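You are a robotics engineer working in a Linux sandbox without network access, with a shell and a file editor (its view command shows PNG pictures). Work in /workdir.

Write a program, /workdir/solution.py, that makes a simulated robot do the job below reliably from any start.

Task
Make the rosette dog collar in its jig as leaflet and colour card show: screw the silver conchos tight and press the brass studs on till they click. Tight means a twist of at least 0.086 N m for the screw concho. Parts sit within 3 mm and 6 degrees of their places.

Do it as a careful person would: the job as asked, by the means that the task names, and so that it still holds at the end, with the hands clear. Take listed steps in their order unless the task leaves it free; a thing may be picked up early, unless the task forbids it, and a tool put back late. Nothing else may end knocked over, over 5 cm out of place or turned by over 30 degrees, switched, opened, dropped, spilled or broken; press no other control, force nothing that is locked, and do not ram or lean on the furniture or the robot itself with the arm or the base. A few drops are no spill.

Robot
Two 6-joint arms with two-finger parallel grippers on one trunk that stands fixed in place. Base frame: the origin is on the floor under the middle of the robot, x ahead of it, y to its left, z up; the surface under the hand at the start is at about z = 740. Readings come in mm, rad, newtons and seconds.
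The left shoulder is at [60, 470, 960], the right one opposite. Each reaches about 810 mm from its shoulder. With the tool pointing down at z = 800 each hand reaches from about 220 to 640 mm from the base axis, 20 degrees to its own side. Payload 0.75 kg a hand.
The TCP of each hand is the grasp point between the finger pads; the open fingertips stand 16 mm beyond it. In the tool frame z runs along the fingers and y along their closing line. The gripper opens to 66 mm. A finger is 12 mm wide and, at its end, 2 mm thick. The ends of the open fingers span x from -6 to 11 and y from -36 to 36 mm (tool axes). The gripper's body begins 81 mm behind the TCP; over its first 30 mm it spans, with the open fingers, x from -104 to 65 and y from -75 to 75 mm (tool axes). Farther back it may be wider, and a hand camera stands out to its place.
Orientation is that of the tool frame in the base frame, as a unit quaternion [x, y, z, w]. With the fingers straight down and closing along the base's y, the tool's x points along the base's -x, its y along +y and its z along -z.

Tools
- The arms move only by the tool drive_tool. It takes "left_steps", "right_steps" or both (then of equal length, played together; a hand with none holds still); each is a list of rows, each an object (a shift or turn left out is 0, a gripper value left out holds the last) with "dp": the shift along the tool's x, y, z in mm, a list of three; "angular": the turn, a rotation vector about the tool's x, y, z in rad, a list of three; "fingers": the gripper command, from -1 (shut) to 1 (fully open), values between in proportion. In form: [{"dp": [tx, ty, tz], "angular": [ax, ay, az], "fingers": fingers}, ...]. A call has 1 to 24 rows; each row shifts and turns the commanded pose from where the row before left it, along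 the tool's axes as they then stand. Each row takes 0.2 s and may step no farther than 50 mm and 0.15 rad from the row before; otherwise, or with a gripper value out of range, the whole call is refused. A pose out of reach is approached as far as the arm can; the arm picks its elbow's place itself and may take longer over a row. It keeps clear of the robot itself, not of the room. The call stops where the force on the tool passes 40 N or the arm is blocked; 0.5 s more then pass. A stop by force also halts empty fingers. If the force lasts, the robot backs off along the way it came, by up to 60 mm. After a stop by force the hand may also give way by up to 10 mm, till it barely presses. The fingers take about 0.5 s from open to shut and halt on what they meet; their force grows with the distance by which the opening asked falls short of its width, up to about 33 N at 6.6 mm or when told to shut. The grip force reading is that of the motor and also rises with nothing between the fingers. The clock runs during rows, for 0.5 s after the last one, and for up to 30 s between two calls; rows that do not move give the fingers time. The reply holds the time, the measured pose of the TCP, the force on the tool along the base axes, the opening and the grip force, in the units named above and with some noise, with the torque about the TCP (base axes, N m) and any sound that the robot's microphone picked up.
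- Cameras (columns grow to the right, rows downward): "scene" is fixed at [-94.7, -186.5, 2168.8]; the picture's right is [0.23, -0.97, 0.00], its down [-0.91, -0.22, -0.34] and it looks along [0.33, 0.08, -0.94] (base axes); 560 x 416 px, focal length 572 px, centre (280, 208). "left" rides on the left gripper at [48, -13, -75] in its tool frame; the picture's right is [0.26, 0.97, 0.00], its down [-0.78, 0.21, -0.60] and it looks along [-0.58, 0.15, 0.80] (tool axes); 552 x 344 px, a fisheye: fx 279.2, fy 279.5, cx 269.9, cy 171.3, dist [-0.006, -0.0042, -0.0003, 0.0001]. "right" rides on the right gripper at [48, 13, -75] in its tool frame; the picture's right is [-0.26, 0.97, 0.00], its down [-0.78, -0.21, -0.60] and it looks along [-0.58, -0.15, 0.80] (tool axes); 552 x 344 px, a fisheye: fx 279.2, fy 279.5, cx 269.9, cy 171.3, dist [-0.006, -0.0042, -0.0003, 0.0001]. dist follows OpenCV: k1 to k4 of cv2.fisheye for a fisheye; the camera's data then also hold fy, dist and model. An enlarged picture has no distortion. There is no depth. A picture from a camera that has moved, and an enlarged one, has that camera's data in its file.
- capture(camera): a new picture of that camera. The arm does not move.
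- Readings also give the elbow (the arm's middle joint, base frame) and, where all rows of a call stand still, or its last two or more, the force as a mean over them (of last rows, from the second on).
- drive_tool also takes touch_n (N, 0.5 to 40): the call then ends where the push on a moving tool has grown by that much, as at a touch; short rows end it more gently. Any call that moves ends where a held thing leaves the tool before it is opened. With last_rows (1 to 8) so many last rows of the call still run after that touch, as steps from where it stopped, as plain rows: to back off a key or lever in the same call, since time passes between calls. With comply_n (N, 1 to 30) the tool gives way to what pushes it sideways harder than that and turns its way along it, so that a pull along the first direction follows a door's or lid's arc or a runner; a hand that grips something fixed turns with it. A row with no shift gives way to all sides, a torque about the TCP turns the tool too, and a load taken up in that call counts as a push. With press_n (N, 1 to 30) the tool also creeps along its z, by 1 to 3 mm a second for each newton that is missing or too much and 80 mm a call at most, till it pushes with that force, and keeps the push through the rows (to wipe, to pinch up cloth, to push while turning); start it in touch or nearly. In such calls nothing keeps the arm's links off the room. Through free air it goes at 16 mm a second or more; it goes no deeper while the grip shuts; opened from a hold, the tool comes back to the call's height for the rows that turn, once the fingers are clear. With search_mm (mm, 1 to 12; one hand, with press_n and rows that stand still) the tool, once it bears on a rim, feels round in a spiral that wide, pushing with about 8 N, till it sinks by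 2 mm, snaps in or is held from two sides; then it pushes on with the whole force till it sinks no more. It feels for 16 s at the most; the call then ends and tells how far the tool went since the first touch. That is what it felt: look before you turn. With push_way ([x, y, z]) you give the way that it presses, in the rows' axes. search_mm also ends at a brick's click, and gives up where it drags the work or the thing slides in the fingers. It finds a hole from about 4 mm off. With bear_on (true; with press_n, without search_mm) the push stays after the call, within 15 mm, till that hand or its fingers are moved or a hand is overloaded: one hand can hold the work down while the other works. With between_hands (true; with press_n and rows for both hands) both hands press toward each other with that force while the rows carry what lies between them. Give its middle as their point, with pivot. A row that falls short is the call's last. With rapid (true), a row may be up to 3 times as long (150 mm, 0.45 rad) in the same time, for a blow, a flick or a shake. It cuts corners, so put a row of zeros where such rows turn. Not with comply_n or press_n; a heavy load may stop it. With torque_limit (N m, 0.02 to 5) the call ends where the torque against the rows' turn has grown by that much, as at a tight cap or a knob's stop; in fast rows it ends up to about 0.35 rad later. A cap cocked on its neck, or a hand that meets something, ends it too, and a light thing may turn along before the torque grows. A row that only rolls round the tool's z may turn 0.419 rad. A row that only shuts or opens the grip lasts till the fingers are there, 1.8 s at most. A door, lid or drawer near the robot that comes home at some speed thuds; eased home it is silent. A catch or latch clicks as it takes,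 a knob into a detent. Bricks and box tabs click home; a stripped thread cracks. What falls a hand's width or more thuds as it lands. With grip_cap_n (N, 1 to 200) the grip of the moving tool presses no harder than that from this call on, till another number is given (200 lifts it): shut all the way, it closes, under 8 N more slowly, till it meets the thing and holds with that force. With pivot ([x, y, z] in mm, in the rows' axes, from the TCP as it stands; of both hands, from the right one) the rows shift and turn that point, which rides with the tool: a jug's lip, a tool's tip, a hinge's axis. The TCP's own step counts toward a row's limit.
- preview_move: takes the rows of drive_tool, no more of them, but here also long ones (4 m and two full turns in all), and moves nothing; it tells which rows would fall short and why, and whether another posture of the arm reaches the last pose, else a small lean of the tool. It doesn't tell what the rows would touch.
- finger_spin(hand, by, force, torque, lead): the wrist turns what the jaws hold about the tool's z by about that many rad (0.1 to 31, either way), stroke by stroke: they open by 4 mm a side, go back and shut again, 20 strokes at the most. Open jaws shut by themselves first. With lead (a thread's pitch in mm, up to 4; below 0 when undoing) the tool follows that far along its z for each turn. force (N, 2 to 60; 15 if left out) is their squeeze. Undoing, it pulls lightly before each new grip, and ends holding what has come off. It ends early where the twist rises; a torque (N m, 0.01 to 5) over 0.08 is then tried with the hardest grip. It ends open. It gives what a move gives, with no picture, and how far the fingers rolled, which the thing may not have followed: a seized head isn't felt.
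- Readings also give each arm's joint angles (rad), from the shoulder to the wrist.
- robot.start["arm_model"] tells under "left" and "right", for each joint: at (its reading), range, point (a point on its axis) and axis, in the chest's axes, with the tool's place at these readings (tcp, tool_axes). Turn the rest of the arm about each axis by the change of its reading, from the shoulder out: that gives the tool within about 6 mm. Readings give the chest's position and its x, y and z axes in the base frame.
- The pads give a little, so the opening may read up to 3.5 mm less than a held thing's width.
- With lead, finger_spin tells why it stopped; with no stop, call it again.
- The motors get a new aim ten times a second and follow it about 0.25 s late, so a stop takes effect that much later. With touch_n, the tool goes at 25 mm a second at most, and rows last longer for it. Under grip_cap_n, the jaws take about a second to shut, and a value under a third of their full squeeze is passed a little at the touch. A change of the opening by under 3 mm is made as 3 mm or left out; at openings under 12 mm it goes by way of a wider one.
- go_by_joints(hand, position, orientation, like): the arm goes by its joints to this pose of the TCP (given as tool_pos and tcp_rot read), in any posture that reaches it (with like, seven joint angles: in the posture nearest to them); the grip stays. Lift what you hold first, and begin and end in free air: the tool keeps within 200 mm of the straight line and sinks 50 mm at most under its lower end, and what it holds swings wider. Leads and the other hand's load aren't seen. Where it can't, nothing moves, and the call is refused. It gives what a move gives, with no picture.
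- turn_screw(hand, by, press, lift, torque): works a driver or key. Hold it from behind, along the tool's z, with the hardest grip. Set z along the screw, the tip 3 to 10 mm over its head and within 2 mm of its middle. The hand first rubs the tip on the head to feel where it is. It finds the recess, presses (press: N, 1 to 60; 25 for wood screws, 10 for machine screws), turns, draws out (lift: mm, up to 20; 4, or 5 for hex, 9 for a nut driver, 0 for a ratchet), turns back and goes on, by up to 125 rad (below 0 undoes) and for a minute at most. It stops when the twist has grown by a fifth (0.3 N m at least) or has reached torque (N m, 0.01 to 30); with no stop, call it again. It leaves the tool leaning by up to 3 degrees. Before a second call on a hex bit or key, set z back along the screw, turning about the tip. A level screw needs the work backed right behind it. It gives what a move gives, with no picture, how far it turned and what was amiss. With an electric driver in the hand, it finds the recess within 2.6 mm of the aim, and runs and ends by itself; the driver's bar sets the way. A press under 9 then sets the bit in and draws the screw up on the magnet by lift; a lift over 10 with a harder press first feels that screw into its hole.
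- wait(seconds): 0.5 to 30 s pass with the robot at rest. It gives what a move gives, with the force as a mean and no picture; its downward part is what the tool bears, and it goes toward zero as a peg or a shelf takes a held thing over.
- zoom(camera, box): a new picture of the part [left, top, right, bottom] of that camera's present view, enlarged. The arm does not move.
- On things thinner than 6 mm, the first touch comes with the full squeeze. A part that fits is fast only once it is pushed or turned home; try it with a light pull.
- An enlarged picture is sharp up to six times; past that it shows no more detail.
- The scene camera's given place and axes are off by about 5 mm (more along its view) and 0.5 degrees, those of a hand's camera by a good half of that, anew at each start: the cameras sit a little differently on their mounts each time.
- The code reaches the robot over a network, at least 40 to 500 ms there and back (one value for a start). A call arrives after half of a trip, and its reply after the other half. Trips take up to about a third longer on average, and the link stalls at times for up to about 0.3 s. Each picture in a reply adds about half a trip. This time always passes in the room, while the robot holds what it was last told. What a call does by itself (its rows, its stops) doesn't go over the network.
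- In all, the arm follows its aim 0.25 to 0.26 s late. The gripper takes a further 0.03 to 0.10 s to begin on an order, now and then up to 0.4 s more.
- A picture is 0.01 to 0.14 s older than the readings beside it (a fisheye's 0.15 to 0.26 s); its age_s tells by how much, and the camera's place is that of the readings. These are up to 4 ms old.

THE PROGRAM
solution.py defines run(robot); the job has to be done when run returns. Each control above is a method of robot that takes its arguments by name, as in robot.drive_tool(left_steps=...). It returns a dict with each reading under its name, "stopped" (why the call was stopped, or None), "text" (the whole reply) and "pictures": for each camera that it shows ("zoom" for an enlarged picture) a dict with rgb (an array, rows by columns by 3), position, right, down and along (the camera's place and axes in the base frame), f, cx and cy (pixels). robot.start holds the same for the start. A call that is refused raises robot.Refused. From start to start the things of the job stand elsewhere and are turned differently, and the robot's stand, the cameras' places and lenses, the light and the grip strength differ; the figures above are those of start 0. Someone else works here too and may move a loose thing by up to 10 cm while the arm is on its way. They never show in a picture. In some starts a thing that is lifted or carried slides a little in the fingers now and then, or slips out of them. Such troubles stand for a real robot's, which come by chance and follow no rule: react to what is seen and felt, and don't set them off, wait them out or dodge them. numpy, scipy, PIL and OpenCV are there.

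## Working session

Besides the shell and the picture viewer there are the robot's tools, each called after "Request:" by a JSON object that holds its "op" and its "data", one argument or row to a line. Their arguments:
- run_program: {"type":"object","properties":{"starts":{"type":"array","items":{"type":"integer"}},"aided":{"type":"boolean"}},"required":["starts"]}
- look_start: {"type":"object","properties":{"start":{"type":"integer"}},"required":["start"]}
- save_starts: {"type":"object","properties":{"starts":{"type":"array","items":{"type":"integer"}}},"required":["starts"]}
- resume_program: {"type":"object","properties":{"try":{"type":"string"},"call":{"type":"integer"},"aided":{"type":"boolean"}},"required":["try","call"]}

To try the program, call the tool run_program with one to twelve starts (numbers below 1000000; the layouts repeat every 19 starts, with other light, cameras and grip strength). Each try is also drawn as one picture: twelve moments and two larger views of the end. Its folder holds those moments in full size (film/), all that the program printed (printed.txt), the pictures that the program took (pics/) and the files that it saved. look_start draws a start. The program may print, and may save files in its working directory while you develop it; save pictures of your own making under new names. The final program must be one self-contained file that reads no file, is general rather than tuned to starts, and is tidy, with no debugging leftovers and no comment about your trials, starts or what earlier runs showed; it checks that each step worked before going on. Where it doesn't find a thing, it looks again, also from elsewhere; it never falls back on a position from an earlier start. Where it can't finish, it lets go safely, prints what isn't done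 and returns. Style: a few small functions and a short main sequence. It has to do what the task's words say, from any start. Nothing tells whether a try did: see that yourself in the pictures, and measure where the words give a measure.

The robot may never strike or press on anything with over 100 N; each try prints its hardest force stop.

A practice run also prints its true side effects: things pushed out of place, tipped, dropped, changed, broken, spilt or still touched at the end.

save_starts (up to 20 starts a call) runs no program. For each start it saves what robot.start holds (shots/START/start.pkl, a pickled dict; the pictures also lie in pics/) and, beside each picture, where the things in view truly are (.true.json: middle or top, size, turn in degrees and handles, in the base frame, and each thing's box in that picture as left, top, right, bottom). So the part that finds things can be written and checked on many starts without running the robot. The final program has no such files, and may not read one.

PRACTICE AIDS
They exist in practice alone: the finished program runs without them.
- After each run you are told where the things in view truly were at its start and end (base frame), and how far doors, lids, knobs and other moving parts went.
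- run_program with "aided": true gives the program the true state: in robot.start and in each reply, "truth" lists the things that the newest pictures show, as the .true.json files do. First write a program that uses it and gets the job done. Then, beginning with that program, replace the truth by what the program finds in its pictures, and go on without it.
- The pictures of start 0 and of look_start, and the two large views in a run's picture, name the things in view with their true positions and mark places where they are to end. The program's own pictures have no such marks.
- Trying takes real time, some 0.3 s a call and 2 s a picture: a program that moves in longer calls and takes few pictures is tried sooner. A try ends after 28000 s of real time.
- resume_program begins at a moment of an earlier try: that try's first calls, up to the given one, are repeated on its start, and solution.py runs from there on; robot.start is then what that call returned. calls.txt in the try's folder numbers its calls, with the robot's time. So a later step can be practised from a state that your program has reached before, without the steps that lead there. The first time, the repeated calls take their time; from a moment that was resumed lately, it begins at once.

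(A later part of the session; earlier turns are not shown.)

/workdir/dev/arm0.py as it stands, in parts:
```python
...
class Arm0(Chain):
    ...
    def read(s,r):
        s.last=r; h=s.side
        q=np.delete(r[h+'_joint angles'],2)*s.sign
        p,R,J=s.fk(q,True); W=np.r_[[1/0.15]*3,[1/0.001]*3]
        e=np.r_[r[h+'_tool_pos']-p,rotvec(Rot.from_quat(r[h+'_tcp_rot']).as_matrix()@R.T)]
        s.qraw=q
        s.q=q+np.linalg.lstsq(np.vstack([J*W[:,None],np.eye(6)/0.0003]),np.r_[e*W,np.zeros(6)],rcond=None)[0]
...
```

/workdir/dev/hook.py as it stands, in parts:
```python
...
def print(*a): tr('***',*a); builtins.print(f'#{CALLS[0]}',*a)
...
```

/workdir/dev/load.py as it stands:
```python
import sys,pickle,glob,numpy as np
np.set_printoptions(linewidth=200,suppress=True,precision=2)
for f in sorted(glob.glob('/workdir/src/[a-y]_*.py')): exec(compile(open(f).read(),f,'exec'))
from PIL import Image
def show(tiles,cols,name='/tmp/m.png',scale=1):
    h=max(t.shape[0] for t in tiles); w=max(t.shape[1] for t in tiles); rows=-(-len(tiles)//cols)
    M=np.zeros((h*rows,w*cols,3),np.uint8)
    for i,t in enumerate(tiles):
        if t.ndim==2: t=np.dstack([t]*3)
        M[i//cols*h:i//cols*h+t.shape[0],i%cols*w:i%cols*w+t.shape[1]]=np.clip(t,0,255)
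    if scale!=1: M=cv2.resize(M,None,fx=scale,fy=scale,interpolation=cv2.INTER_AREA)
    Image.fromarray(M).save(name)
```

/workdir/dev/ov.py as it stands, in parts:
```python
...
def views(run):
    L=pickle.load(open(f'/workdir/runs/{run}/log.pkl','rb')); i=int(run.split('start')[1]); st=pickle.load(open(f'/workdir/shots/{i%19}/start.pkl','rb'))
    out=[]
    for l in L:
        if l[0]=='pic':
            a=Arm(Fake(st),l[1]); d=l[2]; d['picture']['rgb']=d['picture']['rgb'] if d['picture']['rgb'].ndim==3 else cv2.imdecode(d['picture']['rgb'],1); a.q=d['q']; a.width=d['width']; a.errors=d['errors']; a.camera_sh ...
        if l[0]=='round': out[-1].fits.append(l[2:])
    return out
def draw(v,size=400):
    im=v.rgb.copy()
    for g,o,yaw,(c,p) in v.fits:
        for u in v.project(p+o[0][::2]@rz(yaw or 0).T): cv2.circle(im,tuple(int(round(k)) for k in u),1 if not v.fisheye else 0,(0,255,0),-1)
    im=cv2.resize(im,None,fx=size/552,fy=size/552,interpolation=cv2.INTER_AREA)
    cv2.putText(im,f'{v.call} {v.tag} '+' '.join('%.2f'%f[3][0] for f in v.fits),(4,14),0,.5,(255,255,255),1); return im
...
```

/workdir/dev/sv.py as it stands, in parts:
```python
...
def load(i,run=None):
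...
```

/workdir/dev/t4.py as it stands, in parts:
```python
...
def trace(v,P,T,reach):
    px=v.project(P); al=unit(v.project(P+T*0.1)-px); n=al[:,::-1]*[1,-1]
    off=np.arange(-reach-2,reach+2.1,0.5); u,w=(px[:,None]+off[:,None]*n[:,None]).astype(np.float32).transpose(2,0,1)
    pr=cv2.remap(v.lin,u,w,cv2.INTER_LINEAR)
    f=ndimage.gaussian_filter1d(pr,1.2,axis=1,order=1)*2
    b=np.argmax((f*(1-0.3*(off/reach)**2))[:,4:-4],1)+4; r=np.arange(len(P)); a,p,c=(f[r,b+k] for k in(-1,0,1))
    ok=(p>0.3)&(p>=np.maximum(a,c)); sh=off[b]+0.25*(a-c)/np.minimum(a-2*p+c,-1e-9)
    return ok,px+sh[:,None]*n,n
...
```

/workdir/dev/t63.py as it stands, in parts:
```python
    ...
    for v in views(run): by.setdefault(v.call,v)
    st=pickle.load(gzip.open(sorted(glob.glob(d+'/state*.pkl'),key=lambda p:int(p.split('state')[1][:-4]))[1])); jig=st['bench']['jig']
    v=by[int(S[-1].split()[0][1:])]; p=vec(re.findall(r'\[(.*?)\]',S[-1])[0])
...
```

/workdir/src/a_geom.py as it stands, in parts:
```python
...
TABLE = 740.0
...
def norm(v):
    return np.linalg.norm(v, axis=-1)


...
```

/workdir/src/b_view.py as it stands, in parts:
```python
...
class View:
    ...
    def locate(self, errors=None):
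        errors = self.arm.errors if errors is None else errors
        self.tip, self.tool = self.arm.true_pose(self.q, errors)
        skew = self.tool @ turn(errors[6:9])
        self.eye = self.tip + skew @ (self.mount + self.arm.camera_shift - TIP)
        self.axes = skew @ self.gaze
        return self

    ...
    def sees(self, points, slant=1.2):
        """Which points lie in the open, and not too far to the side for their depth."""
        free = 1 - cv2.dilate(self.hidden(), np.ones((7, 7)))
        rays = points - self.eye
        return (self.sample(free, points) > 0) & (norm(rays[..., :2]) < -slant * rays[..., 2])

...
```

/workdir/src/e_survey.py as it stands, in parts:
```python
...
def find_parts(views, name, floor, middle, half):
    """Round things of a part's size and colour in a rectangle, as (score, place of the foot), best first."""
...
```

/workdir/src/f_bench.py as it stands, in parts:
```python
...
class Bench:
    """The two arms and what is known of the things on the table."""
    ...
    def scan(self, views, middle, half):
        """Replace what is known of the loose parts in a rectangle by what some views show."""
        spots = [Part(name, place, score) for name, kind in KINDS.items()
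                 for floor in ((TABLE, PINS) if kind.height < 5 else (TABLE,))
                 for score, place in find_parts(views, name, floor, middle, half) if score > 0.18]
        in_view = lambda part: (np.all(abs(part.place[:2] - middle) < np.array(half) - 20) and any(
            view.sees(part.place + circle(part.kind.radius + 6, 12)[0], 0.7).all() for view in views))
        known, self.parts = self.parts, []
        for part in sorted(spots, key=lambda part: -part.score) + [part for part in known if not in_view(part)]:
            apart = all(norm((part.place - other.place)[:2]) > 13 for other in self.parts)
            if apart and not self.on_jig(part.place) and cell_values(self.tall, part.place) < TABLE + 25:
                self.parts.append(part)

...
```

```bash
cd /workdir; awk -F'[# ]' '$2>=1405 && $2<=1460' runs/057_start100/trace.txt | cut -c1-150; echo; awk -F'[# ]' '$2>=340 && $2<=385' runs/057_start103/trace.txt | cut -c1-150; echo;  awk -F'[# ]' '$2>=1050 && $2<=1310' runs/057_start104/trace.txt | cut -c1-150 | head -30
```

```text
#1406 settle left 4 calls [-0.16  1.22  0.96] 0.2 deg q2 0.98
#1411 lower by 9.5 in 5 [ 0.86 -0.73  3.25]
#1411 thread end [ 0.86 -0.73 -2.75]
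#1412 bear 6 [582.86  11.19 762.46] [7.5, -5.0, 10.0]
#1413 bear 10 [582.44  11.28 762.35] [16.2, -10.9, 11.3]
#1414 bear 14 [581.77  11.74 762.15] [0.9, -0.4, 17.7]
#1415 bear 18 [581.37  12.07 762.08] [2.0, -1.4, 18.9]
#1425 level 3 left h -24 l 42 [-1.44 -0.   -0.6 ]
#1425 sight stud zoom [587.19   5.42 763.95] d [ 5.76 -5.81  2.65] yaw 0.0 c 0.52
#1425 sight stud zoom [586.13   6.38 762.02] d [-1.06  0.96 -1.93] yaw 0.0 c 0.57
#1430 settle left 4 calls [-0.26 -0.59 -0.84] 0.2 deg q2 0.91
#1434 lower by 2.7 in 4 [0.57 0.21 0.92]
#1435 bear 6 [587.06   6.36 772.95] [1.4, -1.8, 10.7]
#1436 bear 10 [586.78   6.5  772.64] [11.3, -13.8, 13.4]
#1437 bear 14 [586.58   6.44 772.35] [11.5, -11.9, 15.5]
#1438 bear 18 [585.48   6.85 771.51] [-2.3, -0.5, 21.7]
#1439 !! stopped in row 3 (left hand): the held thing left the tool; the commanded pose is now the measured one []
#1439 *** stud on post 4: stopped in row 3 (left hand): the held thing left the tool; the commanded pose is now the measured one
#1445 level 3 left h -24 l 42 [-1.14 -0.01 -1.2 ]
#1445 sight stud zoom [585.57   8.09 765.5 ] d [ 3.83 -3.13  4.8 ] yaw 0.0 c 0.19
#1445 sight stud zoom [585.86   9.13 763.27] d [ 0.29  1.04 -2.23] yaw 0.0 c 0.21
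#1445 post [582.27   9.66 764.4 ] d [ 0.54 -1.56  0.  ] c 0.81
#1445 *** stud on post 4: the stud part does not show on post 4
#1453 sight stud fish [ 396.49 -150.5   740.05] d [-0.18 -0.69  0.05] yaw 0.0 c 0.87
#1456 level 3 left h -60 l 42 [-0.65 -0.   -1.2 ]
#1456 post [582.77  10.51 763.2 ] d [ 0.54 -0.72  0.  ] c 0.84
#1458 sight stud fish [ 396.17 -150.53  740.08] d [-0.32 -0.02  0.08] yaw 0.0 c 0.88

#344 lower by 7.6 in 4 [ 1.3  -1.    4.52]
#352 sight orange fish [400.86  -2.39 734.55] d [ -1.57   1.23 -14.45] yaw 0.0 c 0.89
#355 sight purple zoom [589.95 -66.36 758.27] d [ 0.28 -0.96 -1.73] yaw 0.0 c 0.81
#355 level 6 right h 60 l 35 [ 0.28 -0.96 -1.73]
#355 post [590.52 -66.08 771.67] d [0.57 0.28 0.  ] c 0.81
#357 sight orange fish [400.86  -2.71 733.55] d [ -0.86   1.42 -15.45] yaw 0.0 c 0.88
#360 sight orange zoom [402.16  -3.01 739.93] d [ 1.3  -0.3   6.38] yaw 0.0 c 0.96
#362 settle right 2 calls [-0.49  0.44  1.06] 0.2 deg q2 1.43
#366 lower by 4.1 in 4 [-0.07  0.9   2.01]
#367 !! stopped in row 1 (right hand): the force on the tool passed its limit at 40 N (the readings are from after the stop); the commanded pose is no
#367 *** small orange rosette: stopped in row 1 (right hand): the force on the tool passed its limit at 40 N (the readings are from after the stop); t
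#372 sight orange fish [401.55  -1.51 734.58] d [ -1.53   0.9  -14.42] yaw 0.0 c 0.88
#375 sight purple zoom [589.69 -66.21 758.2 ] d [ 0.02 -0.82 -1.8 ] yaw 0.0 c 0.84
#375 level 6 right h 60 l 35 [ 0.02 -0.82 -1.8 ]
#375 post [590.25 -65.94 771.6 ] d [0.56 0.27 0.  ] c 0.83
#377 sight orange fish [401.45  -1.38 734.1 ] d [ -0.91   0.68 -14.9 ] yaw 0.0 c 0.89
#380 sight orange zoom [402.82  -2.45 739.9 ] d [ 1.37 -1.07  5.8 ] yaw 0.0 c 0.96
#381 settle right 1 calls [0.1  0.83 0.8 ] 0.2 deg q2 1.45
#385 lower by 3.8 in 4 [0.69 0.72 2.23]

#1051 sight concho zoom [579.15  20.94 766.65] d [ 0.23 -0.41  0.31] yaw 13.1 c 0.73
#1051 sight concho zoom [579.14  20.95 766.71] d [-0.    0.02  0.06] yaw 13.1 c 0.73
#1051 ===== concho on post 7 t 2579 cpu 296
#1089 *** concho on post 7: no loose concho part is to be seen
#1123 *** concho on post 7: no loose concho part is to be seen
#1157 *** concho on post 7: no loose concho part is to be seen
#1191 *** concho on post 7: no loose concho part is to be seen
#1225 *** concho on post 7: no loose concho part is to be seen
#1259 *** concho on post 7: no loose concho part is to be seen
#1269 sight concho fish [ 589.98 -285.95  740.15] d [-0.01  0.14  0.15] yaw 0.0 c 0.55
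#1272 sight purple zoom [580.89 -65.16 759.51] d [ 1.22 -0.21 -0.49] yaw 5.0 c 0.90
#1272 level 6 right h 3 l 35 [ 1.22 -0.21 -0.49]
#1272 post [580.81 -64.51 772.91] d [-0.08  0.65  0.  ] c 0.74
#1274 sight concho fish [ 589.91 -286.06  740.07] d [-0.07 -0.11  0.07] yaw 0.0 c 0.54
#1277 sight concho zoom [ 589.09 -286.15  741.4 ] d [-0.81 -0.09  1.34] yaw 3.7 c 0.87
#1278 settle right 1 calls [-0.2   0.29  1.03] 0.2 deg q2 1.38
#1280 lower by 4.0 in 2 [0.56 0.72 0.69]
#1286 sight concho zoom [578.97 -64.44 782.95] d [-2.   -0.45 -1.59] yaw 20.6 c 0.62
#1287 settle right 1 calls [-0.09  0.04  0.61] 0.1 deg q2 0.92
#1290 lower by 8.1 in 3 [-0.34 -0.67  0.58]
#1292 sight concho zoom [580.38 -65.09 773.1 ] d [-0.08  0.24  1.33] yaw 0.0 c 0.70
#1292 caught True
#1302 sight purple zoom [579.82 -66.98 759.78] d [ 0.15 -2.03 -0.22] yaw 5.0 c 0.57
#1302 level 6 right h 45 l 35 [ 0.15 -2.03 -0.22]
#1302 sight concho zoom [579.5  -66.35 774.19] d [-0.32  0.62  3.51] yaw 13.1 c 0.91
#1302 sight concho zoom [579.5  -66.35 774.19] d [ 0. -0.  0.] yaw 13.1 c 0.91
#1305 sight purple zoom [579.99 -66.54 759.73] d [ 0.32 -1.6  -0.27] yaw 5.0 c 0.60
#1305 level 6 right h 78 l 35 [ 0.32 -1.6  -0.27]
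#1305 sight concho zoom [579.65 -65.86 773.8 ] d [-0.35  0.68  3.17] yaw 13.1 c 0.92
#1305 sight concho zoom [579.65 -65.86 773.8 ] d [ 0. -0.  0.] yaw 13.1 c 0.92
```

```bash
cd /workdir && awk -F'[# ]' '$2>=1380 && $2<=1406' runs/057_start100/trace.txt | cut -c1-150; python3 dev/ov.py 057_start100 1389,1390,1391,1392,1393,1394,1395,1396,1397,1398,1399,1400,1401,1402,1403,1425,1445,1456 400
```

```text
#1382 ===== stud on post 4 t 2916 cpu 408
#1385 sight stud fish [383.38 163.53 739.92] d [ 0.27 -0.41 -0.08] yaw 0.0 c 0.88
#1388 level 3 left h -60 l 42 [-1.41 -0.01 -1.5 ]
#1388 post [581.94  11.28 762.9 ] d [0.47 0.05 0.  ] c 0.84
#1390 sight stud fish [384.05 163.59 740.13] d [0.67 0.06 0.13] yaw 0.0 c 0.89
#1393 sight stud zoom [383.12 164.24 738.44] d [-0.93  0.65 -1.68] yaw 0.0 c 0.97
#1395 settle left 2 calls [ 0.37  0.58 -0.57] 0.2 deg q2 1.21
#1396 lower by 2.4 in 1 [ 0.4   0.38 -0.39]
#1402 sight stud zoom [582.64  11.59 769.97] d [-0.32 -0.3  -0.34] yaw 0.0 c 0.46
#1406 settle left 4 calls [-0.16  1.22  0.96] 0.2 deg q2 0.98
6
```

View /tmp/m.png

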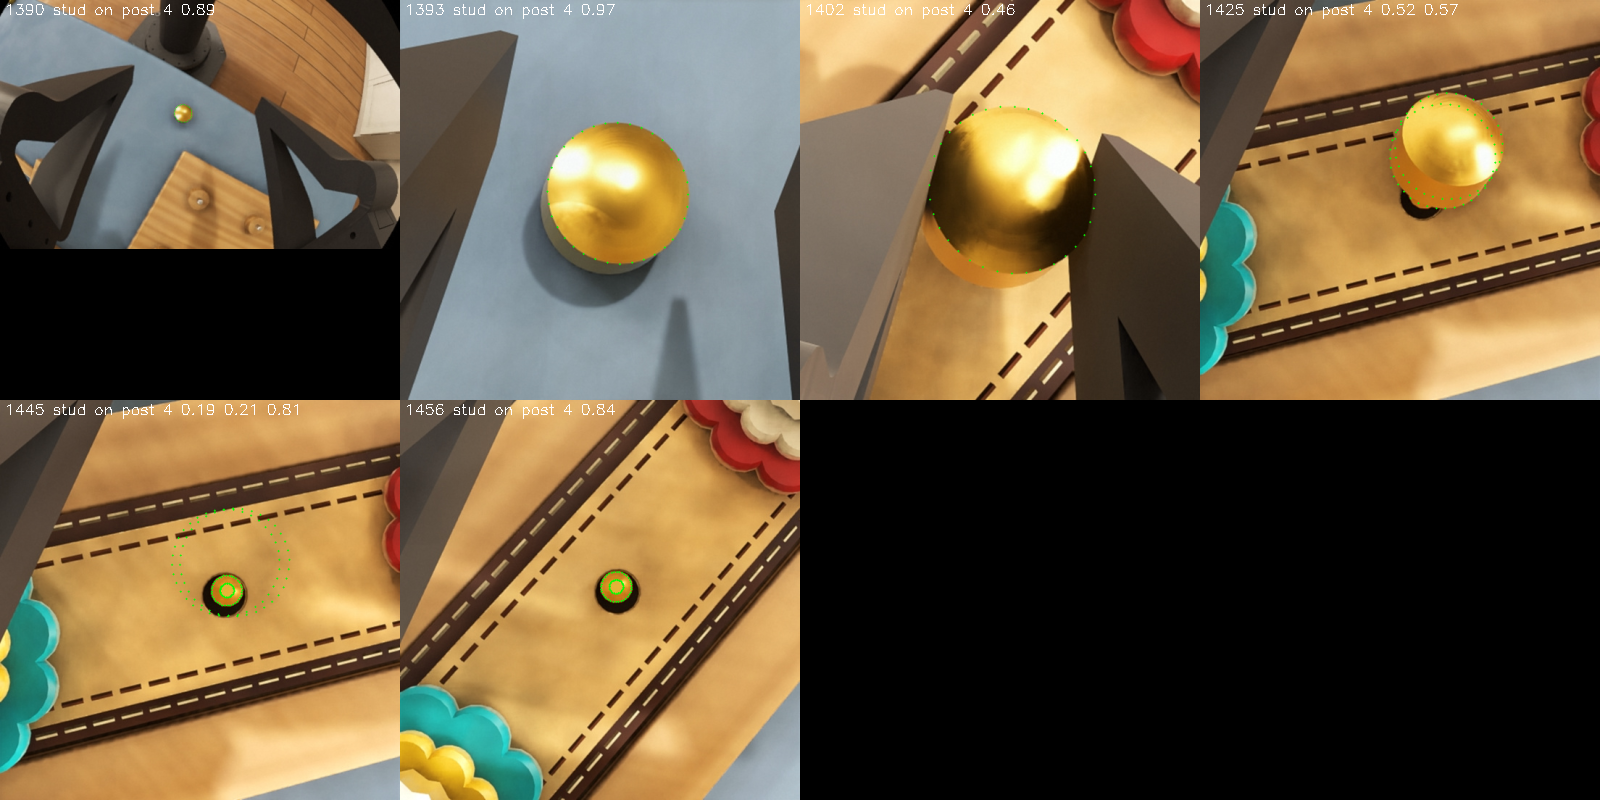

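```bash
cd /workdir && cat > dev/t66.py <<'EOF'
import glob,re,numpy as np
np.set_printoptions(precision=2,suppress=True,linewidth=200)
vec=lambda s:np.array(s.split(),float)
R=[];S=[]
for f in sorted(glob.glob('/workdir/runs/05[2-9]_*/trace.txt')):
    T=open(f).read().splitlines(); run=f.split('/')[3]; tag=''
    for i,l in enumerate(T):
        if '=====' in l: tag=l
        if 'stud on' not in tag: continue
        if ' level ' in l and 'sight stud zoom' in T[i+1] and 'sight stud zoom' in T[i+2]:
            d=vec(re.findall(r'\[(.*?)\]',T[i+1])[1])+vec(re.findall(r'\[(.*?)\]',T[i+2])[1]); R.append((float(T[i+2].split()[-1]),*d,run,l.split()[0]))
        if 'thread end' in l:
            e=vec(re.findall(r'\[(.*?)\]',l)[0]); j=i+1; snap=False
            while ' bear ' in T[j] or '!!' in T[j]: snap|='snap' in T[j]; j+=1
            S.append((*e,snap or any('snap' in k for k in T[i-3:i]),'RUB' in T[i-2],run,l.split()[0]))
    for l in T:
        if '***' in l and ('left the tool' in l or 'slipped' in l): print(run,l[:70])
print(len(R)); A=np.array([r[:4] for r in R]); print('clarity',np.sort(A[:,0])[:25]); print('dx',np.sort(abs(A[:,1]))[-12:]); print('dz',np.percentile(A[:,3],[0,2,50,98,100]))
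for r in sorted(R)[:6]: print(np.array(r[:4]),r[4:])
B=np.array([s[:5] for s in S]); print(len(B),'rubs',B[:,4].sum(),'sunk pct',np.percentile(-B[:,2],[0,1,5,10,25,50,75,95,100])); print('miss',np.percentile(np.hypot(B[:,0],B[:,1]),[50,75,90,99]))
EOF
python3 dev/t66.py; python3 dev/ov.py 057_start104 1269,1274,1277 540
```

```text
053_start88 #661 *** concho on post 5: stopped in row 5 (right hand): the held thi
054_start88 #100 *** face strap: stopped in row 4 (left hand): the held thing left
055_start88 #77 *** face strap: stopped in row 4 (left hand): the held thing left 
057_start100 #1439 *** stud on post 4: stopped in row 3 (left hand): the held thing
196
clarity [0.21 0.57 0.64 0.69 0.85 0.9  0.9  0.9  0.91 0.91 0.91 0.91 0.91 0.91 0.91 0.91 0.91 0.91 0.91 0.91 0.91 0.91 0.91 0.91 0.91]
dx [1.09 1.17 1.19 1.24 1.25 1.26 1.31 1.33 1.73 3.05 4.12 4.7 ]
dz [-5.28 -0.25  0.57  1.55  7.91]
[ 0.21  4.12 -2.09  2.57] ('057_start100', '#1445')
[ 0.57  4.7  -4.85  0.72] ('057_start100', '#1425')
[ 0.64  3.05 -4.47 -5.28] ('057_start107', '#1505')
[0.69 1.73 0.08 7.91] ('054_start95', '#440')
[ 0.85  0.72 -1.64  0.13] ('054_start90', '#500')
[ 0.9  -0.54  2.21  0.99] ('053_start94', '#1525')
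308 rubs 29.0 sunk pct [0.48 1.27 1.93 2.12 2.4  2.83 3.24 3.78 4.69]
miss [1.07 1.34 1.54 2.02]
3
```

View /tmp/m.png

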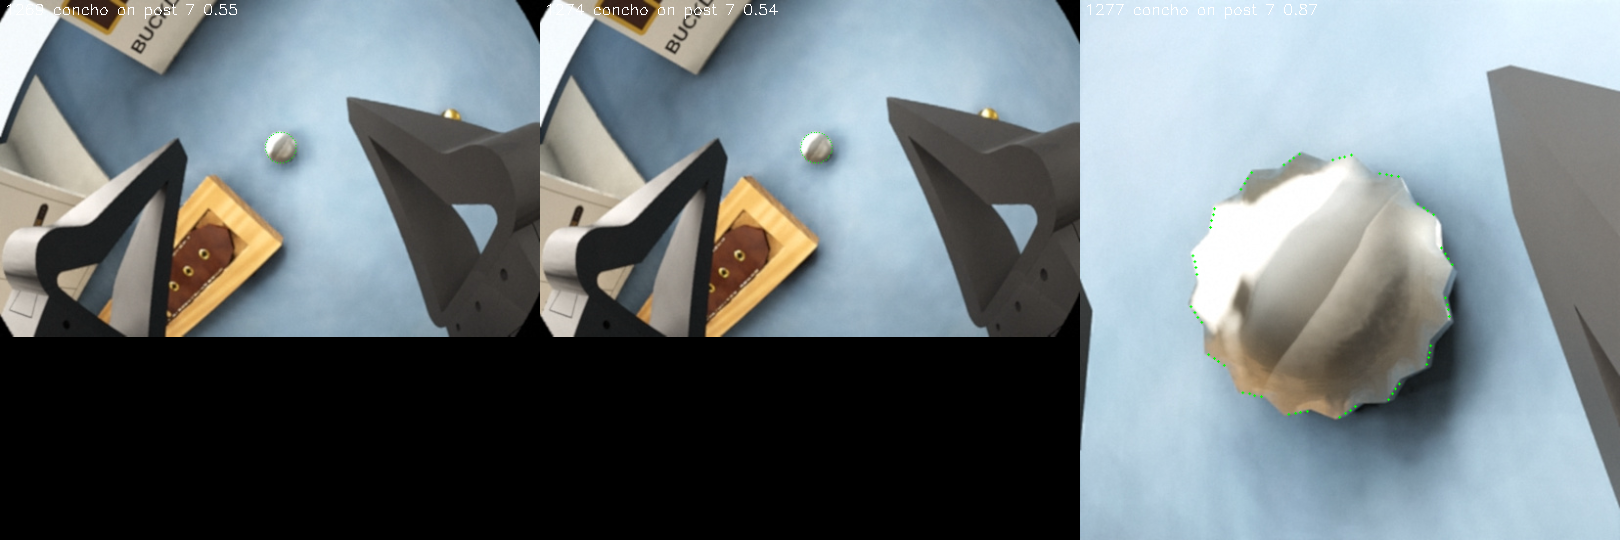

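```bash
cd /workdir && awk -F'[# ]' '$2>=1478 && $2<=1530' runs/057_start107/trace.txt | cut -c1-130 | grep -v "bear\|fish"; awk -F'[# ]' '$2>=420 && $2<=470' runs/054_start95/trace.txt | cut -c1-130 | grep -v "bear\|fish" | head -22; cat > dev/t67.py <<'EOF'
exec(open('/workdir/dev/ov.py').read().split("if __name__")[0])
V=views('057_start104'); P=np.array([590,-286,740.])
for v in V:
    if v.fisheye and (1051<v.call<1090 or v.call<60 or v.call in(1269,1274)) and norm((v.eye-P)[:2])<230:
        v.arm.table_tint=[w for w in V if w.arm.side==v.arm.side][-1].arm.table_tint
        v.arm.errors=[w for w in V if w.arm.side==v.arm.side][-1].arm.errors; v.locate()
        r=find_parts([v],'concho',TABLE,v.eye[:2],(170,170))
        print(v.call,v.arm.side,v.eye.round(),v.sees(P[None,None])[0],[(round(float(s),2),p[:2].round().tolist()) for s,p in r[:3]])
t=[draw(v,500) for r,c in (('057_start107',1505),('054_start95',440)) for v in views(r) if v.call==c]
show(t,2)
EOF
python3 dev/t67.py
```

```text
#1482 sight stud zoom [591.78  20.46 766.63] d [ 0.3  -1.23 -0.63] yaw 0.0 c 0.50
#1486 settle left 4 calls [ 0.03 -0.25  0.21] 0.2 deg q2 0.95
#1491 lower by 8.7 in 5 [ 1.48 -1.2   3.41]
#1491 thread end [ 1.48 -1.2  -2.59]
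#1505 level 5 left h -30 l 42 [ 5.26  0.02 -4.8 ]
#1505 sight stud zoom [595.21  17.08 751.66] d [ 3.06 -4.47 -5.44] yaw 0.0 c 0.64
#1505 sight stud zoom [595.2   17.09 751.81] d [-0.01  0.    0.16] yaw 0.0 c 0.64
#1512 settle left 6 calls [ 0.84 -1.53  0.35] 0.2 deg q2 0.90
#1515 lower by 3.9 in 3 [ 1.45 -0.8   3.54]
#1520 settle left 5 calls [ 0.15 -0.58  2.39] 0.2 deg q2 0.92
#1525 lower by 5.9 in 5 [ 2.02 -0.47  3.82]
#423 sight stud zoom [ 531.1  -184.78  770.59] d [ 0.38 -0.35  1.06] yaw 0.0 c 0.53
#426 settle right 3 calls [ 0.75 -0.24  0.33] 0.2 deg q2 1.32
#432 lower by 8.8 in 6 [0.86 0.38 3.88]
#432 thread end [ 0.86  0.38 -2.12]
#440 level 8 right h 93 l 35 [ 1.21 -0.04 -3.3 ]
#440 sight stud zoom [ 535.25 -182.17  764.28] d [2.22 0.41 5.68] yaw 0.0 c 0.52
#440 sight stud zoom [ 534.76 -182.51  766.51] d [-0.49 -0.33  2.23] yaw 0.0 c 0.69
#443 settle right 2 calls [-0.16  0.82  0.03] 0.3 deg q2 1.37
#444 lower by 3.5 in 1 [ 1.1  -1.17  0.54]
#448 DOME {'side': 'r', 'h': 93, 'rel': 62, 'lean': 35, 'q2': 1.36, 'index': 8, 'off': 1.4, 'ok': False, 'w': 7.1, 'rec': [('S', [
#448 *** stud on post 9: the stud on post 9 does not click
#454 level 8 right h 93 l 35 [ 0.7  -0.01 -2.4 ]
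#454 sight stud zoom [ 532.46 -184.44  760.46] d [-0.05 -1.89  0.96] yaw 0.0 c 0.91
#454 sight stud zoom [ 532.5  -184.46  759.46] d [ 0.03 -0.02 -1.01] yaw 0.0 c 0.92
#460 settle right 5 calls [-0.58 -0.09  0.53] 0.1 deg q2 1.38
#463 lower by 4.0 in 3 [ 0.33 -0.31  0.37]
#468 !!  ['heard: snap']
#469 DOME {'side': 'r', 'h': 93, 'rel': 62, 'lean': 35, 'q2': 1.39, 'index': 8, 'off': 0.6, 'ok': True, 'w': 6.3, 'rec': [('S', [0
33 right [ 475. -187. 1019.] [ True] [(0.28, [433.0, -151.0]), (0.24, [453.0, -224.0]), (0.16, [382.0, -133.0])]
35 right [ 520. -189.  966.] [ True] [(0.42, [433.0, -151.0]), (0.33, [453.0, -224.0]), (0.14, [589.0, -288.0])]
37 right [ 490. -283.  964.] [ True] [(0.41, [452.0, -224.0]), (0.41, [432.0, -149.0]), (0.21, [586.0, -285.0])]
41 right [ 520. -204.  971.] [False] [(0.4, [433.0, -152.0]), (0.34, [453.0, -226.0]), (0.08, [690.0, -277.0])]
45 right [ 517. -229.  917.] [ True] [(0.44, [432.0, -150.0]), (0.42, [452.0, -225.0]), (0.2, [587.0, -287.0])]
49 right [ 402. -284. 1032.] [False] [(0.3, [452.0, -224.0]), (0.11, [311.0, -259.0]), (0.11, [515.0, -376.0])]
53 right [ 524. -419. 1034.] [False] [(0.15, [517.0, -374.0])]
1057 right [ 396. -177.  964.] [False] [(0.12, [384.0, -134.0]), (0.07, [323.0, -94.0]), (0.06, [289.0, -94.0])]
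1059 right [ 397. -317.  963.] [ True] [(0.07, [515.0, -374.0]), (0.05, [338.0, -270.0])]
1061 right [ 536. -178.  964.] [ True] [(0.17, [591.0, -286.0]), (0.08, [435.0, -78.0]), (0.07, [648.0, -173.0])]
1063 right [ 536. -318.  962.] [ True] [(0.06, [694.0, -276.0])]
1072 right [ 536. -458.  963.] [False] []
1269 right [ 575. -291.  909.] [ True] [(0.3, [590.0, -286.0]), (0.11, [721.0, -277.0]), (0.07, [723.0, -292.0])]
1274 right [ 574. -292.  908.] [ True] [(0.28, [589.0, -286.0]), (0.11, [722.0, -277.0]), (0.07, [724.0, -292.0])]
```

View /tmp/m.png

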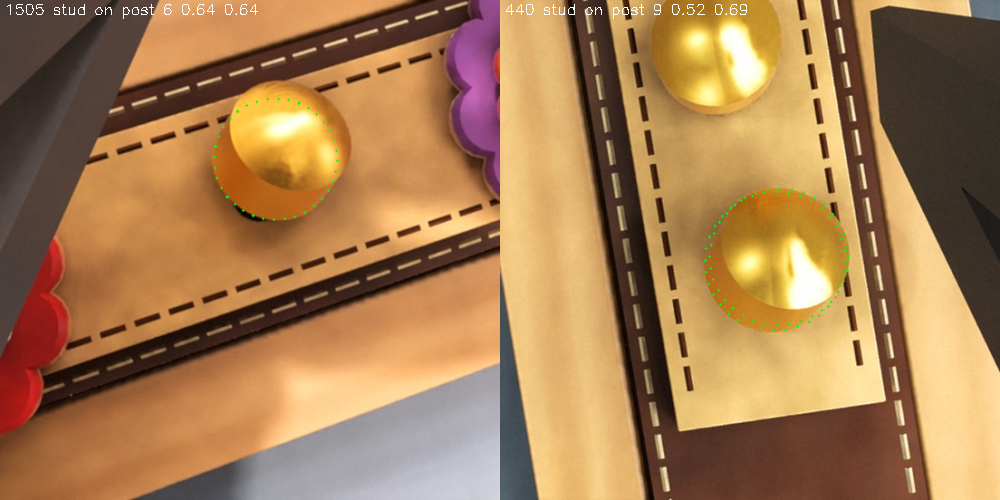

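```bash
cd /workdir && cat > dev/t68.py <<'EOF'
import glob,re,numpy as np
np.set_printoptions(precision=2,suppress=True,linewidth=200)
vec=lambda s:np.array(s.split(),float)
S=[]
for f in sorted(glob.glob('/workdir/runs/05[2-9]_*/trace.txt')):
    T=open(f).read().splitlines(); run=f.split('/')[3]; tag=''; h=0
    for i,l in enumerate(T):
        if '=====' in l: tag=l
        if 'stud on' not in tag: continue
        if ' level ' in l: h=np.radians(float(l.split(' h ')[1].split()[0])); lean=float(l.split(' l ')[1].split()[0])
        if 'settle' in l and 'sight stud zoom' in T[i-1] and re.search(r'lower by [89]\.',T[i+1]) :
            R=np.array([[np.cos(h),np.sin(h),0],[-np.sin(h),np.cos(h),0],[0,0,1]])
            g=lambda k,j=0:R@vec(re.findall(r'\[(.*?)\]',k)[j])
            rub='RUB' in T[i+2]; j=i+2
            while 'thread end' not in T[j]: j+=1
            S.append((*g(T[i-1],1),*g(l),*g(T[i+1]),rub,*g(T[j]),lean,float(l.split()[-1])))
S=np.array(S); print(len(S)); print('cols: inhand d, settle, first lower, rub, end, lean q2')
for name,m in (('all',S[:,9]>=0),('norub',S[:,9]==0),('rub',S[:,9]==1),('q2<1.1',S[:,14]<1.1),('q2>1.1',S[:,14]>=1.1)): print(name,m.sum(),S[m].mean(0)); print('   sd',S[m].std(0))
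r=S[S[:,9]==1]; print(np.c_[r[:,6:8],6-r[:,8],r[:,10:13]][:30])
EOF
python3 dev/t68.py
```

```text
257
cols: inhand d, settle, first lower, rub, end, lean q2
all 257 [-0.05 -0.16  0.12  0.01 -0.01  0.25  0.69 -0.04  3.21  0.11  0.7  -0.02 -2.81 35.38  1.28]
   sd [0.64 0.87 0.68 0.47 0.5  0.48 0.39 0.82 0.66 0.31 0.4  0.84 0.63 1.59 0.15]
norub 229 [-0.07 -0.12  0.03  0.02 -0.01  0.26  0.68 -0.01  3.07  0.    0.68 -0.01 -2.93 35.28  1.29]
   sd [0.64 0.86 0.65 0.48 0.5  0.49 0.39 0.82 0.53 0.   0.39 0.82 0.53 1.36 0.15]
rub 28 [ 0.09 -0.41  0.8  -0.1   0.03  0.21  0.76 -0.21  4.41  1.    0.85 -0.09 -1.79 36.25  1.21]
   sd [0.62 0.86 0.52 0.32 0.53 0.42 0.37 0.82 0.41 0.   0.38 0.97 0.49 2.68 0.13]
q2<1.1 33 [-0.04 -0.05 -0.2   0.04  0.17  0.15  0.97 -0.03  3.14  0.18  0.97 -0.03 -2.88 37.12  1.03]
   sd [0.81 0.8  0.91 0.61 0.5  0.44 0.35 0.58 0.79 0.39 0.37 0.58 0.77 3.22 0.05]
q2>1.1 224 [-0.06 -0.17  0.16  0.01 -0.04  0.27  0.65 -0.04  3.23  0.1   0.66 -0.02 -2.8  35.12  1.32]
   sd [0.61 0.88 0.63 0.45 0.5  0.49 0.38 0.86 0.64 0.3  0.38 0.87 0.61 0.93 0.13]
[[ 0.76 -0.86  1.79  1.24 -0.64 -2.08]
 [ 0.77  1.06  0.53  0.59  1.15 -0.48]
 [ 1.65 -0.16  1.74  1.44  0.06 -1.87]
 [ 0.26  0.56  1.87  0.22  0.65 -2.01]
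 [ 0.14  0.04  1.97  0.06 -0.26 -2.03]
 [ 0.97  0.62  1.81  1.43  0.88 -2.03]
 [ 0.08 -0.89  1.61  0.59 -0.48 -2.82]
 [ 0.68 -0.96  1.71  0.91 -0.6  -1.83]
 [ 1.07  1.27  1.88  1.22  1.2  -2.03]
 [ 0.86 -1.06  1.97  0.94 -1.28 -2.16]
 [ 0.78  0.33  1.62  0.92  0.35 -1.5 ]
 [ 0.66  0.63  1.4   0.4   0.49 -1.54]
 [ 1.32 -1.08  1.01  1.44 -1.23 -1.26]
 [ 0.31  0.12  1.99  0.53 -0.07 -2.14]
 [ 0.67 -1.51  1.9   0.53 -1.03 -1.9 ]
 [ 0.68  1.09  0.99  1.07  1.72 -1.37]
 [ 1.18 -0.26  1.84  1.2   0.16 -2.24]
 [ 0.8   0.98  1.85  0.71  1.15 -2.63]
 [ 0.72 -0.99  0.46  0.77 -1.46 -0.72]
 [ 0.44  0.37  1.88  0.92  1.82 -2.01]
 [ 0.9  -0.55  1.6   1.11 -0.72 -1.54]
 [ 0.81 -0.78  1.63  0.44 -0.68 -1.35]
 [ 0.83 -1.01  1.7   0.51 -1.11 -1.71]
 [ 0.48 -1.27  1.68  0.56 -1.29 -1.73]
 [ 1.46  0.09  1.79  1.57 -0.06 -1.84]
 [ 0.54 -1.03  1.75  0.66 -1.   -1.98]
 [ 0.42  0.44  1.69  0.78  0.97 -2.12]
 [ 1.09 -1.03  0.97  1.05 -1.09 -1.23]]
```

```bash
cd /workdir && cat > dev/t69.py <<'EOF'
# scores of true and false candidates in the survey, with a low threshold
exec(open('/workdir/dev/ov.py').read().split("if __name__")[0])
import gzip,json,inspect
src=open('/workdir/src/f_bench.py').read().replace('score > 0.18','score > 0.1'); exec(src)
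for d in sys.argv[1:]:
    run=d.split('/')[-1]; s=int(run.split('start')[1])
    st=pickle.load(gzip.open(sorted(glob.glob(d+'/state*.pkl'),key=lambda p:int(p.split('state')[1][:-4]))[1]))
    V=[v for v in views(run) if v.call<=st['calls']][3:]
    V=[v for v in V if v.call>0][-18:]
    for v in V:
        a=[a for a in st['arms'] if a['side']==v.arm.side][0]; v.arm.errors,v.arm.camera_shift,v.arm.table_tint=a['errors'],a['camera_shift'],a['table_tint']; v.locate()
    b=Bench.__new__(Bench); vars(b).update(st['bench']); b.parts=[]
    b.scan(V,(b.jig[0]-40,0),(210,580))
    T=[]
    for f in glob.glob(f'/workdir/shots/*/pics/*.true.json'):
        if int(f.split('/')[3])%19==s%19: j=json.load(open(f)); T+=j if isinstance(j,list) else j['things']
    key=lambda n:n if n in('concho','stud') else 'rosette'
    true=lambda p:any(key(p.name) in t['name'] and 'board' not in t['name'] and norm(np.array(t['centre'][:2])-p.place[:2])<16 for t in T)
    print(run[-3:],'true',*['%s%.2f'%(p.name[:2],p.score) for p in b.parts if true(p)][-3:],'| n',sum(map(true,b.parts)),'| false',*['%s%.2f(%d,%d)'%(p.name[:2],p.score,p.place[0]-b.jig[0],p.place[1]) for p in b.parts if not true(p)],flush=True)
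EOF
export OMP_NUM_THREADS=1; (python3 dev/t69.py runs/057_* > /tmp/o1 2>&1 &) ; python3 dev/t69.py runs/053_* > /tmp/o2 2>&1; sleep 20; cat /tmp/o1 /tmp/o2 | cut -c1-200
```

```text
100 true st0.43 st0.42 or0.41 | n 15 | false
101 true co0.54 or0.53 ye0.42 | n 15 | false
102 true or0.57 wh0.56 st0.49 | n 15 | false co0.12(68,191)
103 true co0.49 co0.46 st0.30 | n 15 | false wh0.11(-66,-167)
104 true co0.36 st0.35 co0.17 | n 15 | false
105 true co0.54 or0.50 wh0.45 | n 15 | false
106 true co0.48 st0.42 st0.36 | n 15 | false
107 true co0.47 co0.45 st0.28 | n 15 | false ye0.22(-40,-580) ye0.10(-112,-577)
108 true st0.36 co0.33 co0.11 | n 15 | false ye0.16(-108,-566) st0.15(-102,-578) ye0.13(-37,-572) wh0.10(-80,-46)
109 true co0.48 co0.48 co0.45 | n 15 | false
110 true co0.60 wh0.58 st0.56 | n 15 | false
111 true or0.55 co0.53 co0.52 | n 15 | false
t88 true st0.57 co0.53 st0.43 | n 15 | false ye0.16(-40,-580) st0.11(-105,-580)
t89 true st0.49 st0.40 co0.30 | n 15 | false ye0.20(-35,-580) ye0.18(-103,-580) ye0.16(-108,-562)
t90 true co0.53 co0.52 co0.49 | n 15 | false
t91 true st0.52 co0.43 co0.42 | n 15 | false st0.11(-82,145)
t92 true or0.54 wh0.54 co0.54 | n 15 | false
t93 true co0.31 st0.29 st0.28 | n 15 | false wh0.11(-153,326) co0.10(56,113) wh0.10(-250,-375)
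t94 true co0.47 st0.43 co0.40 | n 15 | false
t95 true co0.34 st0.33 co0.32 | n 15 | false wh0.12(-91,-238)
t96 true co0.53 st0.52 co0.52 | n 15 | false
t97 true or0.51 co0.51 co0.50 | n 15 | false
t98 true co0.56 co0.53 wh0.48 | n 15 | false wh0.12(-132,340) co0.10(-246,237)
t99 true co0.44 st0.41 co0.34 | n 14 | false st0.15(-103,-576) st0.14(-31,-573) ye0.14(-47,-575)
```

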